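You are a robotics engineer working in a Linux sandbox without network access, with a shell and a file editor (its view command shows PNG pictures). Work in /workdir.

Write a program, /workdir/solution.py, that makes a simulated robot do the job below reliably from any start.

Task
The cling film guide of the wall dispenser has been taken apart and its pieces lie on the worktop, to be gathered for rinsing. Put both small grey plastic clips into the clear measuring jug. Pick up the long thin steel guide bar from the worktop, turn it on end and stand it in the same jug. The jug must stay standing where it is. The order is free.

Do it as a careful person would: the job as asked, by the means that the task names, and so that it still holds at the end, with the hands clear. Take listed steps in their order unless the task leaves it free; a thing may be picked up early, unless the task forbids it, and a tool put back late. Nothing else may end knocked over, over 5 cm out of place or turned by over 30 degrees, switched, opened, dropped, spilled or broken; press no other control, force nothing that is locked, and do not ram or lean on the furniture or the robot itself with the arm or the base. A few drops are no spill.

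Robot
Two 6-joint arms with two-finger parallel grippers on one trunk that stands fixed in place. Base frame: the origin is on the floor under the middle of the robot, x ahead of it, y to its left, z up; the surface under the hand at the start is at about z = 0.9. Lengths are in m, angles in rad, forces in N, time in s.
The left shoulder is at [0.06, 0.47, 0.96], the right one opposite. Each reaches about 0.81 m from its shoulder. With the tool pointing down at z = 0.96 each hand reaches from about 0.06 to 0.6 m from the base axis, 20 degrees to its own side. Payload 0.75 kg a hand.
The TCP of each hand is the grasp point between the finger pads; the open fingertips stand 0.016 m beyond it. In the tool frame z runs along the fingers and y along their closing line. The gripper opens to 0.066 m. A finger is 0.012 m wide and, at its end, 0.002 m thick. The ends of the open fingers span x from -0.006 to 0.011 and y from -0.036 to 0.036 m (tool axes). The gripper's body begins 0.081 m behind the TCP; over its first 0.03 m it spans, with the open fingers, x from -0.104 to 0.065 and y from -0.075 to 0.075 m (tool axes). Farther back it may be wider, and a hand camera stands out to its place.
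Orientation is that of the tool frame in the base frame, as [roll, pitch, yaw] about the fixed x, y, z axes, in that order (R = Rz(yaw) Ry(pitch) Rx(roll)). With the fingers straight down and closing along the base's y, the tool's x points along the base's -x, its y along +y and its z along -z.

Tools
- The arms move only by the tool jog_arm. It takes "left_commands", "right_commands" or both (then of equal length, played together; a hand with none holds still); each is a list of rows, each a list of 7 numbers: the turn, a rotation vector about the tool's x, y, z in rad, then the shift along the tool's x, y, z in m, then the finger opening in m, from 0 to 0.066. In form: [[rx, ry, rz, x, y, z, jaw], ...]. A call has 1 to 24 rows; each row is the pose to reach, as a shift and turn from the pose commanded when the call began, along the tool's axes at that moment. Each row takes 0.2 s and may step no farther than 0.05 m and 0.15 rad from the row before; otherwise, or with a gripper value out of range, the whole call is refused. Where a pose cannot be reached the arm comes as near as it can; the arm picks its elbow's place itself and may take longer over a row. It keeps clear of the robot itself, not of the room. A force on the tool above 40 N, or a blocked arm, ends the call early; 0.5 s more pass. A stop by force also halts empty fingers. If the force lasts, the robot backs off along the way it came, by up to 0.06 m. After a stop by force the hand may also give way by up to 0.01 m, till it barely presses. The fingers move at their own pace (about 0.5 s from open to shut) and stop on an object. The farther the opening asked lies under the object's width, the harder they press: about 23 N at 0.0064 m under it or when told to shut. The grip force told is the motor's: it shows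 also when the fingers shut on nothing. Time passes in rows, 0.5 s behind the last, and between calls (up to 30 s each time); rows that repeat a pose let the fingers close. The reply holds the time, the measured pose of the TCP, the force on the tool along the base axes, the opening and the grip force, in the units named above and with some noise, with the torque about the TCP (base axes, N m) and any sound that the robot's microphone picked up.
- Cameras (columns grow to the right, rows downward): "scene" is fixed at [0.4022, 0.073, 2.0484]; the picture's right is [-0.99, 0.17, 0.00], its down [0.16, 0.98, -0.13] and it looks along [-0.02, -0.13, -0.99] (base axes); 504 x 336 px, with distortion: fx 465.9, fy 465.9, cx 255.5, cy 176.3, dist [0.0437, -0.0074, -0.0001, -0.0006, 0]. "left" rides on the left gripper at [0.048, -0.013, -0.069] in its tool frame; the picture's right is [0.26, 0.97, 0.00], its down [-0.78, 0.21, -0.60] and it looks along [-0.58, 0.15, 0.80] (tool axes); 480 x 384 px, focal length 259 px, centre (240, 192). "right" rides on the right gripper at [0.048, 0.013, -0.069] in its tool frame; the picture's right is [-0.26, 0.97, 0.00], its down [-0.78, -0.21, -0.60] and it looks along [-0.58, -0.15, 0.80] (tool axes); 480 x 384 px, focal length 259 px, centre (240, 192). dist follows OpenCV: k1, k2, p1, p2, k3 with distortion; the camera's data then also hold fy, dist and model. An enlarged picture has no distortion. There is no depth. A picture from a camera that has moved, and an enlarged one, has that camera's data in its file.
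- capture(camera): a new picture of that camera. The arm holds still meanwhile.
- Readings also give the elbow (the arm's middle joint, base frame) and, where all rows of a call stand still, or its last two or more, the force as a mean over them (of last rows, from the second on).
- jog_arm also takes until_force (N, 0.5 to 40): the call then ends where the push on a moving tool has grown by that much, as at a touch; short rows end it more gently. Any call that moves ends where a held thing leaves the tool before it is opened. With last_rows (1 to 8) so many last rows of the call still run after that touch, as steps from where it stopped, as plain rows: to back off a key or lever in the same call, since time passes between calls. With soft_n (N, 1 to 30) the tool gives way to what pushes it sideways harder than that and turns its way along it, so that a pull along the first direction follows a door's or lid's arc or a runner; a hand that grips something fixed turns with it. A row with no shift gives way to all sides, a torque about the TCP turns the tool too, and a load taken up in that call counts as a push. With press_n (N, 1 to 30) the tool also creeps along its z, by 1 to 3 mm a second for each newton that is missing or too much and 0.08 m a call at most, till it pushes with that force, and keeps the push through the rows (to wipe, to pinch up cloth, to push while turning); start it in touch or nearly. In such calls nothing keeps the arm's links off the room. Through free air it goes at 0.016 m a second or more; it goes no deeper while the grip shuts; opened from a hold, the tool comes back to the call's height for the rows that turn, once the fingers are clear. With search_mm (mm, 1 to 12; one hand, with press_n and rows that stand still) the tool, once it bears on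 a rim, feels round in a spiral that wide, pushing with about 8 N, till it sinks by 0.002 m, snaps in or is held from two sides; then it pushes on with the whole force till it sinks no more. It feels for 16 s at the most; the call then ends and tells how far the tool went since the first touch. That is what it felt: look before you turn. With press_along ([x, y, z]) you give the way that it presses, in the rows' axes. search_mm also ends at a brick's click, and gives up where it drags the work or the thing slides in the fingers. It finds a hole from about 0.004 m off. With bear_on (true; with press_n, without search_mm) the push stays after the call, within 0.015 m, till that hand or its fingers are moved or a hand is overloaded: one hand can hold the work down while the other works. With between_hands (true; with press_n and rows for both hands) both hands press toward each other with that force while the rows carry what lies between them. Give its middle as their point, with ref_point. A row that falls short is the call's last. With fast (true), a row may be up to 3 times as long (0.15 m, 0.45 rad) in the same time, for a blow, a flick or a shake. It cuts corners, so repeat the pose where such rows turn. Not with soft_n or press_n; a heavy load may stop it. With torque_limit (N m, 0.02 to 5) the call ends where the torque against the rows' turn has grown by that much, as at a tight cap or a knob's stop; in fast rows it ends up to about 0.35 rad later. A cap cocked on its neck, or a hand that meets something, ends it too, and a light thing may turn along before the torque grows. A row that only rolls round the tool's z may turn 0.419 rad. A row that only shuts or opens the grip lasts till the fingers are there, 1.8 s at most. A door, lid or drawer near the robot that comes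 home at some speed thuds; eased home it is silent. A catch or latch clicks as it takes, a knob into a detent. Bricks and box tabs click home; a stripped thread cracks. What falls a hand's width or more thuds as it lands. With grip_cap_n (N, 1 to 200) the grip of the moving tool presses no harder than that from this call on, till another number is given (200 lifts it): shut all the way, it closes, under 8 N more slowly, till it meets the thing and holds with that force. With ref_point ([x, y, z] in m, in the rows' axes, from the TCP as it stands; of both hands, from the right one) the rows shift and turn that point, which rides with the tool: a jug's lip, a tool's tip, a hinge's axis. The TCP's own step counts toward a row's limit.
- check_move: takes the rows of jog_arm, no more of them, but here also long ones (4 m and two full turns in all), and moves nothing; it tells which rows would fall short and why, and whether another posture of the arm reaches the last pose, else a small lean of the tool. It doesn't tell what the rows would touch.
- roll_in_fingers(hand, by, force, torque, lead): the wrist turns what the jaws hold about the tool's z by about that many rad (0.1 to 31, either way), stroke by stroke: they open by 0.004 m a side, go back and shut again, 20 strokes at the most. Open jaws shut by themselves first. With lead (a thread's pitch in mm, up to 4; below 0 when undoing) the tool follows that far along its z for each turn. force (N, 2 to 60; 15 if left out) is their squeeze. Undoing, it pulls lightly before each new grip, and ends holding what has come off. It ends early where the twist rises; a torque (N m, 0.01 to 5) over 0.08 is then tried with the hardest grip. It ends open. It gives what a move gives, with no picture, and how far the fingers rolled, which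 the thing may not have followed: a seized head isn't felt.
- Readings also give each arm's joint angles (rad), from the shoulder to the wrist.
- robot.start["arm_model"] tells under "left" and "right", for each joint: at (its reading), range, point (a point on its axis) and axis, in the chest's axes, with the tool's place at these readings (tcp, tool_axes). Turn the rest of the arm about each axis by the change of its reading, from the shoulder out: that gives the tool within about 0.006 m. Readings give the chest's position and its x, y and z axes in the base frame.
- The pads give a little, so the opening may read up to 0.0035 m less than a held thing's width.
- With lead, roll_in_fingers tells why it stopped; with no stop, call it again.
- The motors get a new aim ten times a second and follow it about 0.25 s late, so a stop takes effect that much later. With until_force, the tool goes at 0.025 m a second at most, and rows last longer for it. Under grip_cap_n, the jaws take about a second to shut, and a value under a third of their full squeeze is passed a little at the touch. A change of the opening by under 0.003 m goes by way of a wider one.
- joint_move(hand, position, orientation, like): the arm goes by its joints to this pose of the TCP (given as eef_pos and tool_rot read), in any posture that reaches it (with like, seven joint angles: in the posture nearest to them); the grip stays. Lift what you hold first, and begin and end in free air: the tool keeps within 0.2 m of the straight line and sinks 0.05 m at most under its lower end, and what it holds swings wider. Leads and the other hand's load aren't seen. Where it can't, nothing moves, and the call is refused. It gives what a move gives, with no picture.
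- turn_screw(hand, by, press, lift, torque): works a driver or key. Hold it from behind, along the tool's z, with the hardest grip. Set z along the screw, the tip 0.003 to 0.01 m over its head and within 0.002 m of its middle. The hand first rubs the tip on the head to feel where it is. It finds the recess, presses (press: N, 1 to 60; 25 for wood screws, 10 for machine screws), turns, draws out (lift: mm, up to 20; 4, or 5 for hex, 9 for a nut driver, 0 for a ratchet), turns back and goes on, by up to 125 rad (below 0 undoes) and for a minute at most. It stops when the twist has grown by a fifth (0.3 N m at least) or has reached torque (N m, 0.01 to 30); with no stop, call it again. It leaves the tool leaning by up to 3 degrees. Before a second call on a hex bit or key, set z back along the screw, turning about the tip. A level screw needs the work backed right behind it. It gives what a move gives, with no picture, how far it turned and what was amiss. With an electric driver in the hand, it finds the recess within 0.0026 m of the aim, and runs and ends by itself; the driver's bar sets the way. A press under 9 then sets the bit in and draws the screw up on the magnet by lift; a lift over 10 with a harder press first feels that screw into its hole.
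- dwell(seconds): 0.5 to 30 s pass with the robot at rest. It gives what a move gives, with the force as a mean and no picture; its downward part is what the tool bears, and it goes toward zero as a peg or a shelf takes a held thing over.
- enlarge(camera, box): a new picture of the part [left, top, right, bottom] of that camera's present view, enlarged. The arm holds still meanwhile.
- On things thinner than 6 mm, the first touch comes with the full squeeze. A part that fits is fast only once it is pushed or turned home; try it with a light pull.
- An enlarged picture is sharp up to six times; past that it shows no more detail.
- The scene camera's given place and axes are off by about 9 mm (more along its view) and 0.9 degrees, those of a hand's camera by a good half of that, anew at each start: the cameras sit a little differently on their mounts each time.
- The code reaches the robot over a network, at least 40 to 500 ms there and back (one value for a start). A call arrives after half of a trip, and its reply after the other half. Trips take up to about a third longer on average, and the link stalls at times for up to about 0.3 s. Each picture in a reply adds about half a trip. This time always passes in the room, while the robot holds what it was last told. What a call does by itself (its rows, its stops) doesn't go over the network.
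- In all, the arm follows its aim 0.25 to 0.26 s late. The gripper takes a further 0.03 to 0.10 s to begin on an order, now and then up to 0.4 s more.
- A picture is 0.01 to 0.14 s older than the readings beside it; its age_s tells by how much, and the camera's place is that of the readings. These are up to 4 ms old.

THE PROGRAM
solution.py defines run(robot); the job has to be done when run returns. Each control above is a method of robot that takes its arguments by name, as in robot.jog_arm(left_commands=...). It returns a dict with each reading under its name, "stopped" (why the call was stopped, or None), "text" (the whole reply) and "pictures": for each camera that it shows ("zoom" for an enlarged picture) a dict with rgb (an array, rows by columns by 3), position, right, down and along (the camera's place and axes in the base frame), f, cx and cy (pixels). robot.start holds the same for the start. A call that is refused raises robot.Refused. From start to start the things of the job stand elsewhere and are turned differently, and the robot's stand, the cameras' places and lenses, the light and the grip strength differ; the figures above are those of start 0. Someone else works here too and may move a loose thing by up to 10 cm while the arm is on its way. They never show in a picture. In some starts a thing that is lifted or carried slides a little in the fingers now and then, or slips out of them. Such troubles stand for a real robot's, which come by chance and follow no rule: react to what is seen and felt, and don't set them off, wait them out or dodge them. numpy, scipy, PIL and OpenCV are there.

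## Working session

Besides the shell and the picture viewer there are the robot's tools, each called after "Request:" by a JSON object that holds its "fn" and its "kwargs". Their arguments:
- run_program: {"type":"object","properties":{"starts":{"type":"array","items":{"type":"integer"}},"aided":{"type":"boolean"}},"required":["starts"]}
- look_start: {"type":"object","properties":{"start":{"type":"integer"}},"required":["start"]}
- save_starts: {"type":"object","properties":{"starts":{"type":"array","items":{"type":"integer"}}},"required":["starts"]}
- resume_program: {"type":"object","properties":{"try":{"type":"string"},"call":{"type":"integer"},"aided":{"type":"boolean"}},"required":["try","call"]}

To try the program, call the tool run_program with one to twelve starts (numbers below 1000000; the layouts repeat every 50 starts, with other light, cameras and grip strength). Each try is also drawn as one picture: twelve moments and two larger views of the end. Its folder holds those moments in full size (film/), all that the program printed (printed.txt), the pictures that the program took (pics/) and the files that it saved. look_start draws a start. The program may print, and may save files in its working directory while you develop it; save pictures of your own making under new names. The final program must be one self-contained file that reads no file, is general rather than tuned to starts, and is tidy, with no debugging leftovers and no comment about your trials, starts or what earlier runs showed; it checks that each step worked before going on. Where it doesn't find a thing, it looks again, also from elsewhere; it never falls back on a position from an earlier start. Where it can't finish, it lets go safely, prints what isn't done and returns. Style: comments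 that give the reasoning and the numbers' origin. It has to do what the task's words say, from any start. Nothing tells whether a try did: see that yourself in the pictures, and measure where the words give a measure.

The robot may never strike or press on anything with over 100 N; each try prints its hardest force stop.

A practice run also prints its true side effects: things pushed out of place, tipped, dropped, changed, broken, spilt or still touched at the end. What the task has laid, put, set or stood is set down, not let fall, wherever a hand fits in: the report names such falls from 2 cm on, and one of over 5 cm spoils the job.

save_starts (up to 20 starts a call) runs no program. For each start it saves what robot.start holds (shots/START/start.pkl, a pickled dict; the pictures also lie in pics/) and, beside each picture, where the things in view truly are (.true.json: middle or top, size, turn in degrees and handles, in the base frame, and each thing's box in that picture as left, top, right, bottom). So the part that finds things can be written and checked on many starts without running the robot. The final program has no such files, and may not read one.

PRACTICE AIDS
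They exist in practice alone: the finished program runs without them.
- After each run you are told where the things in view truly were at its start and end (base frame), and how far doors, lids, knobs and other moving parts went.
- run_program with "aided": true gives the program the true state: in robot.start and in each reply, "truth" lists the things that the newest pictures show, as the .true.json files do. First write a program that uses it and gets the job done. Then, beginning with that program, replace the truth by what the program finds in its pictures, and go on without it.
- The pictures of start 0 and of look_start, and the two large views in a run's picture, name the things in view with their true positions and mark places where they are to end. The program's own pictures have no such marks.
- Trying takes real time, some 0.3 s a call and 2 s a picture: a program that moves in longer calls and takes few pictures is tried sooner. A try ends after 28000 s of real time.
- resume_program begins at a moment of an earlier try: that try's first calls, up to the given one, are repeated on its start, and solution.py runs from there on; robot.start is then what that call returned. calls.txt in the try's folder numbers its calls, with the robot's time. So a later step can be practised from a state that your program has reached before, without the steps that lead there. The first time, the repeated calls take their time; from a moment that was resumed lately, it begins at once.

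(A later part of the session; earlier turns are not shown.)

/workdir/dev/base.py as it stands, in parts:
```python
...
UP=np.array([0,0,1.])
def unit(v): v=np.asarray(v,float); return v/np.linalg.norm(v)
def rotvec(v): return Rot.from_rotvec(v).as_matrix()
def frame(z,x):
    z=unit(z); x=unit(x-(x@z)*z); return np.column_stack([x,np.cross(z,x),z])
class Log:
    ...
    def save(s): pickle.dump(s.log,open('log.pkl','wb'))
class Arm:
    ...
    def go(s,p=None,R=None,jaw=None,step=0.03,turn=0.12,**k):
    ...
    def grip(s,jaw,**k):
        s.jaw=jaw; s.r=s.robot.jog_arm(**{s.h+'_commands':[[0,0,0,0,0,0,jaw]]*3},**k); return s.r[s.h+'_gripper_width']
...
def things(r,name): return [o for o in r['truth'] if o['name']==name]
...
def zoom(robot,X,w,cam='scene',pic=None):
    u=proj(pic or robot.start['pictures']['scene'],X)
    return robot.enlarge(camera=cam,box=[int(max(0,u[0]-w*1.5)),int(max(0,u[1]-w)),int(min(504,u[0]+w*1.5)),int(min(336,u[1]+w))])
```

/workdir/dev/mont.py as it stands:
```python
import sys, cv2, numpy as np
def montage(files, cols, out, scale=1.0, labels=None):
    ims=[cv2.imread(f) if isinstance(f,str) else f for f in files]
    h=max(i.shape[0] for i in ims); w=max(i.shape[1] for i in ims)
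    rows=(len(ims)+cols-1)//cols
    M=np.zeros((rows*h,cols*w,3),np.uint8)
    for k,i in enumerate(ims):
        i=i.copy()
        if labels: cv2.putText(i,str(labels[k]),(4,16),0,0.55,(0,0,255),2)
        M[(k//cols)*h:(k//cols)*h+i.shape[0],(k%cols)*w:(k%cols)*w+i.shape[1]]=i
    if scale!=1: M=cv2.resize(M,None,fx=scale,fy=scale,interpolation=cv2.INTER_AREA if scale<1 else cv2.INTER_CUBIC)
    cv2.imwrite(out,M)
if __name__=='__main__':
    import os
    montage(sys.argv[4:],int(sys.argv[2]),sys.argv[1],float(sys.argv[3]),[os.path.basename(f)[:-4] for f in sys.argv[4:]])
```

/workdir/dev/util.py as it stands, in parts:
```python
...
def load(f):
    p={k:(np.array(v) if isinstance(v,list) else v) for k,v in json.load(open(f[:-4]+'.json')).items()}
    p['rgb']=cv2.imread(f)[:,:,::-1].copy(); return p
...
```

View /workdir/dev/m.png

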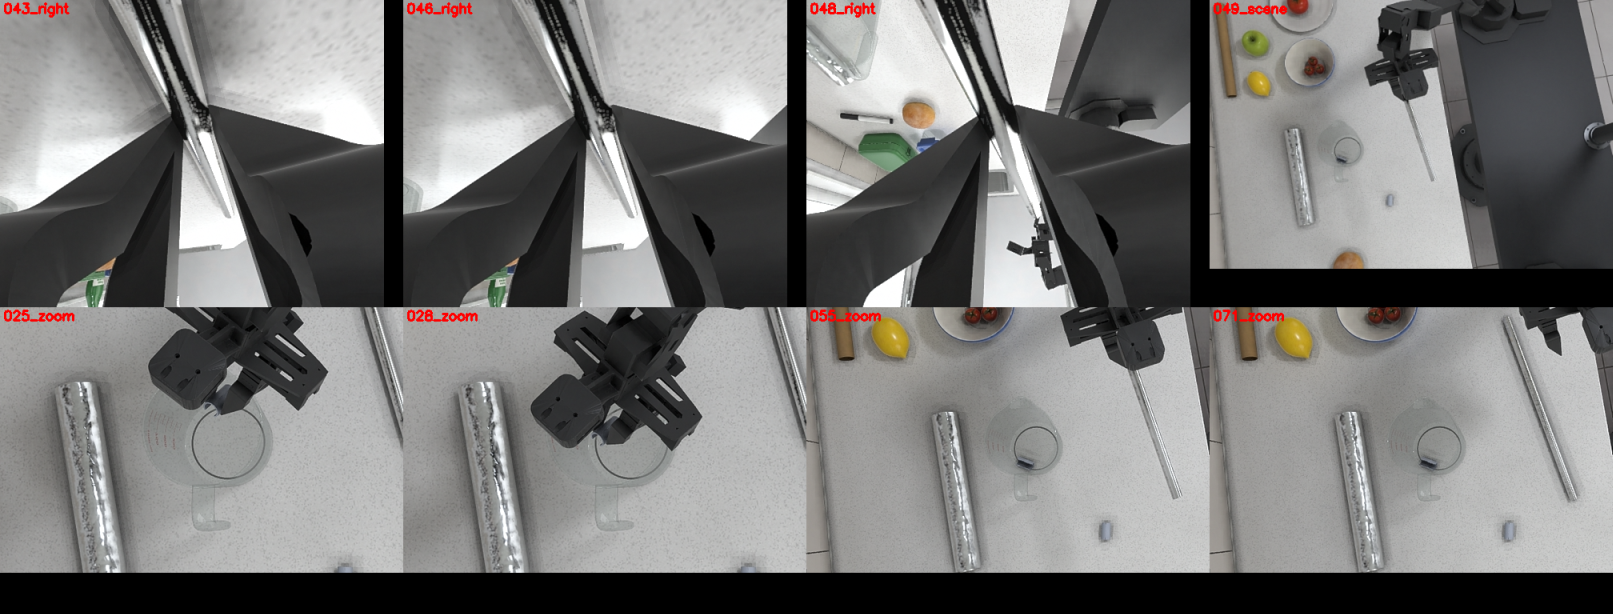

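```bash
cd /workdir; cat > dev/kin.py <<'E'
def rx(a): return rotvec([a,0,0])
def ry(a): return rotvec([0,a,0])
def rz(a): return rotvec([0,0,a])
FLANGE=np.array([[0,0,1.],[0,1,0],[-1,0,0]])
class Kin:
    def __init__(s,start,h):
        m=start['arm_model'][h]; pt=np.array(m['point'])+start['chest position']
        s.S=pt[1]; s.sign=np.sign(m['axis'][0][2]); s.range=np.array(m['range'])[[0,1,3,4,5,6]]
        up,fore=pt[3]-pt[1],pt[5]-pt[3]
        s.L1,s.L2=np.linalg.norm(up),np.linalg.norm(fore)
        s.Lt=np.linalg.norm(np.array(m['tcp'])+start['chest position']-pt[5])
        s.e1=np.arctan2(up[2],up[0])+m['at'][1]
        s.e2=np.arctan2(fore[2],fore[0])+m['at'][1]+m['at'][3]
    def fk(s,q):
        e1=s.e1-q[1]; e2=s.e2-q[1]-q[2]; B=rz(s.sign*q[0])
        E=s.S+B@[np.cos(e1),0,np.sin(e1)]*s.L1; F=B@ry(-e2); W=E+F[:,0]*s.L2
        R=F@rx(s.sign*q[3])@ry(q[4])@rx(s.sign*q[5])@FLANGE
        return W+R[:,2]*s.Lt,R,W,E
    def ik(s,p,R):
        w=p-R[:,2]*s.Lt-s.S; d=np.linalg.norm(w)
        if d>s.L1+s.L2-0.012: return None
        b=np.arctan2(w[1],w[0]); el=np.arcsin(w[2]/d)
        e1=el+np.arccos((s.L1**2+d*d-s.L2**2)/(2*s.L1*d)); e2=el-np.arccos((s.L2**2+d*d-s.L1**2)/(2*s.L2*d))
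        M=(rz(b)@ry(-e2)).T@R@FLANGE.T
        q=np.array([s.sign*b,s.e1-e1,0,s.sign*np.arctan2(M[1,0],-M[2,0]),np.arccos(np.clip(M[0,0],-1,1)),s.sign*np.arctan2(M[0,1],M[0,2])])
        q[2]=s.e2-q[1]-e2
        return q
E
cat > dev/t2.py <<'E'
exec(open('dev/base.py').read()); exec(open('dev/kin.py').read())
L=pickle.load(open('runs/004_start0/log.pkl','rb'))
st=L[0][2]
for h in('right','left'):
  K=Kin(st,h); print(K.L1,K.L2,K.Lt,K.e1,K.e2)
  for n,k,r in L[::(9 if h=='right' else 99)]:
    if h+'_joint angles' in r:
        q=np.array(r[h+'_joint angles'])[[0,1,3,4,5,6]]; p,R,_,_=K.fk(q); Rm=Rot.from_euler('xyz',r[h+'_tool_rot']).as_matrix()
        qi=K.ik(np.array(r[h+'_eef_pos']),Rm)
        print(np.round((p-r[h+'_eef_pos'])*1000,1),np.round(np.degrees(Rot.from_matrix(R@Rm.T).magnitude()),2),None if qi is None else np.round(qi-q,3))
print([ (n,[k for k in r if 'eef' in k or k=='time']) for n,k,r in L[:10]])
import json
D=[]
for i in range(40):
    t=json.load(open(f'/workdir/shots/{i}/pics/000_scene.true.json'))['things']
    g=lambda n:[np.array(o['centre'][:2]) for o in t if o['name']==n]
    d=lambda p:np.round([np.hypot(p[0]-.06,p[1]-y) for y in(.47,-.47)],2)
    j=g('measuring jug')[0]
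    s=[]
    for p in g('guide bar')+g('film clip'):
        k=np.argmin(d(p)); 
        if d(j)[k]>0.7: s.append((d(p).tolist(),d(j).tolist(),len(s)))
    if s: print(i,s)
E
python3 dev/t2.py
```

```text
0.30586706262688695 0.29997373218333634 0.19980680669086323 1.3747466231323913 1.570849717376785
[-0.1  0.1 -0.1] 0.15 [ 0.    -0.001  0.001 -0.001 -0.002  0.001]
[ 0.4 -0.4 -0.1] 0.05 [ 0.001 -0.    -0.     0.001 -0.     0.001]
[ 0.2 -0.3  0. ] 0.08 [ 0.     0.    -0.     0.001 -0.     0.   ]
[ 0.1  0.2 -0.1] 0.18 [-0.001  0.    -0.     0.001  0.002  0.002]
0.3058238872292352 0.2999424278090713 0.1997036053755665 1.3746873125499257 1.5708919974641369
[-0.6 -0.2 -0.1] 0.17 [-0.     0.001 -0.001 -0.001 -0.001  0.002]
[('start', ['time', 'left_eef_pos', 'right_eef_pos']), ('enlarge', []), ('enlarge', []), ('enlarge', []), ('enlarge', []), ('enlarge', []), ('enlarge', []), ('jog_arm', ['time', 'left_eef_pos', 'right_eef_pos']), ('capture', []), ('jog_arm', ['time', 'left_eef_pos', 'right_eef_pos'])]
0 [([0.57, 0.71], [0.76, 0.68], 0)]
1 [([0.49, 0.58], [0.78, 0.53], 0)]
2 [([0.64, 0.49], [0.69, 0.75], 0)]
3 [([0.53, 0.51], [0.6, 0.74], 0)]
5 [([0.59, 0.6], [0.81, 0.54], 0)]
7 [([0.37, 0.71], [0.73, 0.62], 0)]
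10 [([0.41, 0.67], [0.77, 0.63], 0)]
17 [([0.6, 0.48], [0.58, 0.82], 0)]
22 [([0.62, 0.55], [0.64, 0.72], 0), ([0.72, 0.42], [0.64, 0.72], 1)]
23 [([0.59, 0.48], [0.57, 0.71], 0)]
24 [([0.55, 0.58], [0.72, 0.63], 0), ([0.43, 0.6], [0.72, 0.63], 1)]
26 [([0.5, 0.55], [0.74, 0.67], 0)]
27 [([0.53, 0.53], [0.77, 0.59], 0)]
30 [([0.59, 0.54], [0.69, 0.74], 0), ([0.56, 0.48], [0.69, 0.74], 1)]
31 [([0.59, 0.57], [0.66, 0.74], 0), ([0.58, 0.51], [0.66, 0.74], 1)]
32 [([0.58, 0.54], [0.58, 0.71], 0), ([0.79, 0.35], [0.58, 0.71], 1)]
34 [([0.51, 0.61], [0.73, 0.63], 0)]
36 [([0.43, 0.64], [0.84, 0.6], 0)]
```

```bash
cd /workdir; cat >> dev/kin.py <<'E'
def travel(a,K,p,R,speed=1.0):
    q0=np.array(a.r[a.h+'_joint angles'])[[0,1,3,4,5,6]]; q1=K.ik(p,R)
    assert q1 is not None
    ps=[K.fk(q0+(q1-q0)*t)[:2] for t in np.linspace(0,1,200)]
    c=np.cumsum([0]+[max(np.linalg.norm(b[0]-x[0])/0.035,Rot.from_matrix(x[1].T@b[1]).magnitude()/0.12) for x,b in zip(ps,ps[1:])])/speed
    n=int(np.ceil(c[-1])); ts=np.interp(np.linspace(0,c[-1],n+1),c,np.linspace(0,1,200))
    ps=[K.fk(q0+(q1-q0)*t)[:2] for t in ts]
    for i in range(0,n,24):
        p0,R0=ps[i]
        rows=[[*map(float,Rot.from_matrix(R0.T@b).as_rotvec()),*map(float,R0.T@(x-p0)),a.jaw] for x,b in ps[i+1:i+25]]
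        a.r=a.robot.jog_arm(**{a.h+'_commands':rows})
        for k in a.r:
            if 'reach' in k: print(k,a.r[k])
    a.go(p,R)
E
cat > dev/exp3.py <<'E'
def run(robot):
    robot=Log(robot)
    try: main(robot)
    finally: robot.save()
def short(r): return [(o['name'][:5],o['centre'],o['yaw'],o['tilt'],o['foot_top_z']) for o in r['truth'] if o['name'] in('guide bar','measuring jug')]
def main(robot):
    s=robot.start
    a=Arm(robot,'right'); K=Kin(s,'right'); l=Arm(robot,'left'); KL=Kin(s,'left')
    jug=things(s,'measuring jug')[0]; yaw=np.radians(jug['yaw'])
    J=np.array(jug['centre'])-0.014*np.array([np.cos(yaw),np.sin(yaw),0]); J[2]=0.9
    b=things(s,'guide bar')[0]; yaw=np.radians(b['yaw']); B=np.array(b['centre']); ax=np.array([np.cos(yaw),np.sin(yaw),0])
    if ax@(a.shoulder-B)<0: ax=-ax
    o=unit((J-a.shoulder)*[1,1,0])
    # observer: camera axis level, looking at the jug
    Rl=frame(unit([0.45,-0.8,-0.75]),np.array([0,0,-1.]))
    travel(l,KL,np.array([0.33,0.25,1.08]),Rl)
    t=np.radians(25); R=frame(-ax*np.sin(t)-UP*np.cos(t),ax); G=B+ax*0.02
    travel(a,K,np.array([G[0],G[1],1.05]),R); a.grip(0.03); robot.capture(camera='left')
    a.go([G[0],G[1],0.93],R)
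    a.go([G[0],G[1],0.90],R,step=0.003,until_force=4); a.st('touch')
    a.go(a.p+[0,0,0.002]); a.grip(0); a.st('grip')
    Rb=a.R.T@frame(ax,UP); pb=a.R.T@(B-ax*0.1835-a.p)   # bar frame (z: foot to top) in the tool
    def pose(foot,al,psi):
        u=-o*np.sin(al)+UP*np.cos(al); Rw=frame(u,-o)@rz(psi)@Rb.T
        return foot-Rw@pb,Rw
    a.go([G[0]-0.05,G[1]-0.05,1.2],R); a.st('lift'); robot.capture(camera='left')
    al=np.radians(20)
    for psi in np.radians([-45,-30,30,45]):
        print(psi,[np.round(K.ik(*pose(J+[0,0,h],al,psi)),2) for h in(0.01,0.18)])
    psi=np.radians(30)
    if abs(K.ik(*pose(J+[0,0,.1],al,psi))[5]-K.ik(a.p,a.R)[5])>abs(K.ik(*pose(J+[0,0,.1],al,-psi))[5]-K.ik(a.p,a.R)[5]): psi=-psi
    def look(t):
        a.st(t); robot.capture(camera='left'); print('   ',short(zoom(robot,J+[0,0,.15],90)))
    travel(a,K,*pose(J+[0,0,0.19]-0.1*o,al,psi)); look('turned')
    a.go(*pose(J+[0,0,0.18]-0.01*o,al,psi)); look('over')
    a.go(*pose(J+[0,0,0.04]+0.02*o,al,psi)); look('in')
    a.go(*pose(J+[0,0,-0.01]+0.02*o,al,psi),step=0.003,until_force=4); look('touch')
    a.go(a.p+[0,0,0.003])
    a.grip(0.02); look('loose')
    a.grip(0.04); a.go(a.p-0.08*a.R[:,2],step=0.005); look('away')
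    robot.dwell(seconds=5); look('rest')
E
cat dev/base.py dev/kin.py dev/exp3.py > solution.py
```

```text
(no output)
```

Request:
{"fn": "run_program", "kwargs": {"starts": [0], "aided": true}}

```text
start 0: the program ran to its end; ended at 45 s after 36 calls; force stops 0; side effects: none; picture: runs/005_start0/film.png
truly, at the start (base frame, m): film clip middle [0.494, 0.096, 0.907], turned -101.0 degrees; measuring jug middle [0.598, -0.062, 0.972], turned 81.0 degrees; film clip middle [0.292, -0.159, 0.907], turned -48.0 degrees; guide bar middle [0.403, -0.115, 0.907], turned -83.0 degrees; lid middle [0.64, 0.45, 0.959], turned -84.0 degrees; film clip's sprung half middle [0.285, -0.166, 0.908], turned to -6.0 degrees (shut -6.0, open 28.0); food box middle [0.64, 0.45, 0.93], turned -84.0 degrees; cherry tomato middle [0.644, -0.341, 0.922], turned -10.0 degrees; cherry tomato middle [0.66, -0.368, 0.922], turned -90.0 degrees; cereal bowl middle [0.66, -0.35, 0.934], turned -90.0 degrees
truly, at the end (base frame, m): film clip middle [0.494, 0.096, 0.907], turned -101.0 degrees; measuring jug middle [0.599, -0.062, 0.972], turned 81.0 degrees; film clip middle [0.292, -0.159, 0.907], turned -48.0 degrees; guide bar middle [0.546, -0.101, 1.059], turned -155.0 degrees; film clip's sprung half middle [0.285, -0.166, 0.908], turned to -6.0 degrees (shut -6.0, open 28.0); film clip's sprung half middle [0.485, 0.098, 0.908], turned to -6.0 degrees (shut -6.0, open 28.0); cherry tomato middle [0.644, -0.341, 0.922], turned -10.0 degrees; cereal bowl middle [0.66, -0.35, 0.934], turned -90.0 degrees; bread roll middle [0.64, 0.27, 0.923]; foil sheet middle [0.748, -0.02, 0.914], its own corners [[0.767, 0.125, 0.9], [0.777, -0.163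, 0.9], [0.763, -0.164, 0.932], [0.753, 0.124, 0.933]], 24% lying open; foil roll middle [0.749, -0.02, 0.916], turned 2.0 degrees; cherry tomato middle [0.676, -0.341, 0.922], turned -50.0 degrees; cherry tomato middle [0.66, -0.368, 0.922], turned -90.0 degrees; lid middle [0.64, 0.45, 0.959], turned -84.0 degrees; food box middle [0.64, 0.45, 0.93], turned -84.0 degrees
truly, parts that move: film clip's sprung half turns from -6 (shut) to 28 (open) degrees: -6 at the start, -6 to -6 on the way, -6 at the end; film clip's sprung half turns from -6 (shut) to 28 (open) degrees: -6 at the start, -6 to -6 on the way, -6 at the end; film clip's sprung half turns from -6 (shut) to 28 (open) degrees: -6 at the start, -6 to -6 on the way, -6 at the end; top left kitchen unit drawer slides from 0 (shut) to 575 (open) mm: 0 at the start, 0 to 0 on the way, 0 at the end; dispenser lid turns from 0 (shut) to 102 (open) degrees: 101.7 at the start, 101.7 to 101.7 on the way, 101.7 at the end; foil flap turns from 0 (shut) to 60 (open) degrees: -0 at the start, -0 to -0 on the way, -0 at the end
94,  0.4 ,  1.44, -1.52,  1.  , -1.12]), array([ 0.94,  0.41,  0.84, -1.19,  1.12, -1.78])]
-0.5235987755982988 [array([ 0.87,  0.29,  1.65, -1.79,  0.73, -1.  ]), array([ 0.87,  0.23,  1.15, -1.18,  0.78, -1.81])]
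0.5235987755982988 [array([0.41, 0.28, 1.66, 1.81, 0.71, 0.97]), array([0.41, 0.23, 1.16, 1.18, 0.76, 1.81])]
0.7853981633974483 [array([0.33, 0.39, 1.45, 1.54, 0.97, 1.11]), array([0.33, 0.41, 0.86, 1.19, 1.1 , 1.77])]
turned [ 0.4465 -0.1761  1.2783] F [6.9, 15.1, 8.1] T [0.05, 0.23, -0.42] w 0.0129 23.2 q [0.946, -0.103, 0.0, 1.543, -1.274, 0.833, -1.71] None []
    [('measu', [0.598, -0.062, 0.972], 81.0, 0, [0.9, 1.045]), ('guide', [0.46, -0.17, 1.264], -147.0, 108, [1.089, 1.439])]
over [ 0.5173 -0.1337  1.2757] F [-13.0, -12.0, -10.8] T [-0.16, 0.08, -0.45] w 0.0129 23.3 q [0.864, 0.162, 0.0, 1.227, -1.19, 0.768, -1.794] None []
    [('measu', [0.598, -0.062, 0.972], 81.0, 0, [0.9, 1.045]), ('guide', [0.532, -0.127, 1.263], -144.0, 108, [1.089, 1.437])]
in [ 0.5475 -0.1026  1.1342] F [2.2, 3.3, 5.9] T [0.04, 0.09, -0.01] w 0.0129 23.1 q [0.857, 0.328, 0.0, 1.464, -1.646, 0.7, -1.19] None []
    [('measu', [0.598, -0.062, 0.972], 81.0, 0, [0.9, 1.045]), ('guide', [0.562, -0.099, 1.117], -144.0, 108, [0.942, 1.292])]
touch [ 0.5448 -0.1075  1.0873] F [-4.3, -6.5, -5.4] T [0.11, -0.12, 0.19] w 0.0129 23.5 q [0.857, 0.36, 0.0, 1.583, -1.822, 0.73, -0.96] stopped in row 20 (right hand): the force on the tool changed by as much as was asked; the commanded pose now lies on the row's line, as far along as the tool got []
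    [('measu', [0.598, -0.062, 0.972], 81.0, 0, [0.9, 1.045]), ('guide', [0.561, -0.105, 1.07], -148.0, 113, [0.901, 1.24])]
loose [ 0.5451 -0.1076  1.088 ] F [-5.5, -6.8, -4.1] T [0.01, -0.03, 0.15] w 0.02 0.1 q [0.857, 0.36, 0.0, 1.58, -1.812, 0.73, -0.979] None []
    [('measu', [0.599, -0.062, 0.972], 81.0, 0, [0.9, 1.045]), ('guide', [0.546, -0.101, 1.059], -155.0, 123, [0.901, 1.216])]
away [ 0.469  -0.1157  1.0978] F [11.7, 13.2, -1.3] T [-0.08, 0.12, 0.49] w 0.0399 0.0 q [0.991, 0.187, 0.0, 1.803, -1.785, 0.859, -0.948] None []
    [('measu', [0.599, -0.062, 0.972], 81.0, 0, [0.9, 1.045]), ('guide', [0.546, -0.101, 1.059], -155.0, 123, [0.901, 1.216])]
rest [ 0.469  -0.1157  1.0978] F [11.7, 13.2, -1.3] T [-0.08, 0.12, 0.49] w 0.0399 0.0 q [0.991, 0.187, 0.0, 1.803, -1.785, 0.859, -0.948] None []
    [('measu', [0.599, -0.062, 0.972], 81.0, 0, [0.9, 1.045]), ('guide', [0.546, -0.101, 1.059], -155.0, 123, [0.901, 1.216])]
```

```bash
cd /workdir; d=runs/005_start0/pics; python3 dev/mont.py dev/m.png 4 0.8 $(ls $d/*left.png | sed -n '2p;4p;5p;7p;8p;10p') $(ls $d/*zoom.png | sed -n '1p;2p;3p;4p;5p;7p')
```

```text
(no output)
```

View /workdir/dev/m.png

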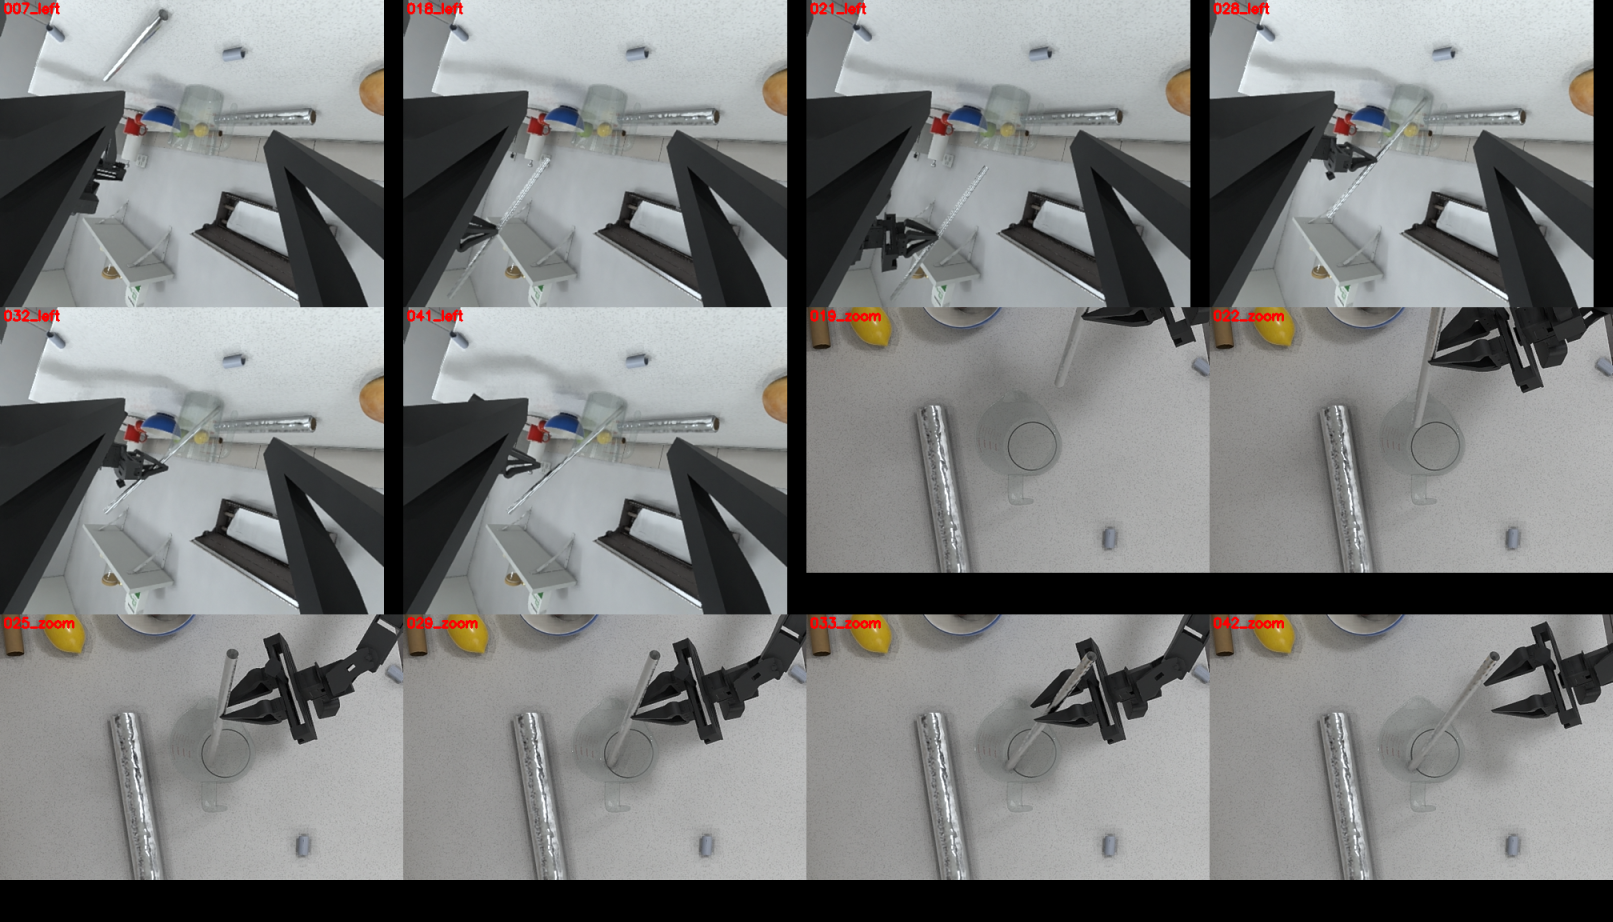

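```bash
cd /workdir; python3 - <<'E'
s=open('dev/exp3.py').read()
s=s[:s.index("    def look(t):")]
s=s.replace("        print(psi,[np.round(K.ik(*pose(J+[0,0,h],al,psi)),2) for h in(0.01,0.18)])","        pass")
s=s.replace("    travel(l,KL,np.array([0.33,0.25,1.08]),Rl)\n","").replace("robot.capture(camera='left')","pass")
s+='''    def look(t):
        print(t,np.round(a.p,3),a.r['stopped'] is not None,[l for l in a.r['text'].split('\\n') if 'heard' in l],short(zoom(robot,J+[0,0,.15],90)))
    mode=round(robot.start['pictures']['scene']['position'][0]*1e4)
    print(mode)
    travel(a,K,*pose(J+[0,0,0.19]-0.1*o,al,psi))
    a.go(*pose(J+[0,0,0.18]-0.01*o,al,psi))
    al=np.radians(AL); off=OFF
    a.go(*pose(J+[0,0,0.10]+off*o,al,psi))
    a.go(*pose(J+[0,0,0.04]+off*o,al,psi)); a.go(*pose(J+[0,0,0.03]+off*o,al,psi))
    a.go(*pose(J+[0,0,-0.01]+off*o,al,psi),step=0.003,until_force=4); look('touch')
    a.grip(0.018); look('loose')
    a.grip(0.04); a.go(a.p-0.08*a.R[:,2],step=0.005); look('away')
    robot.dwell(seconds=20); look('rest')
'''
open('dev/exp4.py','w').write(s)
E
sed -i 's/^    def st(s,t=.*/    def st(s,t=""):\n        if not t.startswith("!"): return/' dev/base.py
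(cat dev/base.py dev/kin.py dev/exp4.py; echo "AL=12; OFF=-0.012") > solution.py
```

```text
(no output)
```

Request:
{"fn": "run_program", "kwargs": {"starts": [0], "aided": true}}

```text
start 0: the program ran to its end; ended at 54 s after 23 calls; force stops 0; side effects: none; picture: runs/006_start0/film.png
truly, at the start (base frame, m): film clip middle [0.494, 0.096, 0.907], turned -101.0 degrees; measuring jug middle [0.598, -0.062, 0.972], turned 81.0 degrees; film clip middle [0.292, -0.159, 0.907], turned -48.0 degrees; guide bar middle [0.403, -0.115, 0.907], turned -83.0 degrees; lid middle [0.64, 0.45, 0.959], turned -84.0 degrees; film clip's sprung half middle [0.285, -0.166, 0.908], turned to -6.0 degrees (shut -6.0, open 28.0); food box middle [0.64, 0.45, 0.93], turned -84.0 degrees; cherry tomato middle [0.644, -0.341, 0.922], turned -10.0 degrees; cherry tomato middle [0.66, -0.368, 0.922], turned -90.0 degrees; cereal bowl middle [0.66, -0.35, 0.934], turned -90.0 degrees
truly, at the end (base frame, m): film clip middle [0.494, 0.096, 0.907], turned -101.0 degrees; measuring jug middle [0.598, -0.062, 0.972], turned 81.0 degrees; film clip middle [0.292, -0.159, 0.907], turned -48.0 degrees; guide bar middle [0.545, -0.102, 1.059], turned -161.0 degrees; film clip's sprung half middle [0.485, 0.098, 0.908], turned to -6.0 degrees (shut -6.0, open 28.0); cherry tomato middle [0.644, -0.341, 0.922], turned -10.0 degrees; cereal bowl middle [0.66, -0.35, 0.934], turned -90.0 degrees; cherry tomato middle [0.676, -0.341, 0.922], turned -50.0 degrees; foil sheet middle [0.748, -0.02, 0.914], its own corners [[0.767, 0.125, 0.9], [0.777, -0.163, 0.9], [0.763, -0.164, 0.932], [0.753, 0.124, 0.933]], 24% lying open; cherry tomato middle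 [0.66, -0.368, 0.922], turned -90.0 degrees; lid middle [0.64, 0.45, 0.959], turned -84.0 degrees; food box middle [0.64, 0.45, 0.93], turned -84.0 degrees
truly, parts that move: film clip's sprung half turns from -6 (shut) to 28 (open) degrees: -6 at the start, -6 to -6 on the way, -6 at the end; film clip's sprung half turns from -6 (shut) to 28 (open) degrees: -6 at the start, -6 to -6 on the way, -6 at the end; film clip's sprung half turns from -6 (shut) to 28 (open) degrees: -6 at the start, -6 to -6 on the way, -6 at the end; dispenser lid turns from 0 (shut) to 102 (open) degrees: 101.7 at the start, 101.7 to 101.7 on the way, 101.7 at the end
4022
touch [ 0.544 -0.112  1.104] True [] [('measu', [0.598, -0.062, 0.972], 81.0, 0, [0.9, 1.045]), ('guide', [0.554, -0.109, 1.083], -146.0, 101, [0.902, 1.264])]
loose [ 0.544 -0.112  1.104] False [] [('measu', [0.598, -0.062, 0.972], 81.0, 0, [0.9, 1.045]), ('guide', [0.546, -0.102, 1.059], -161.0, 122, [0.901, 1.218])]
away [ 0.469 -0.12   1.115] False [] [('measu', [0.598, -0.062, 0.972], 81.0, 0, [0.9, 1.045]), ('guide', [0.545, -0.102, 1.059], -161.0, 122, [0.901, 1.218])]
rest [ 0.469 -0.12   1.115] False [] [('measu', [0.598, -0.062, 0.972], 81.0, 0, [0.9, 1.045]), ('guide', [0.545, -0.102, 1.059], -161.0, 122, [0.901, 1.218])]
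```

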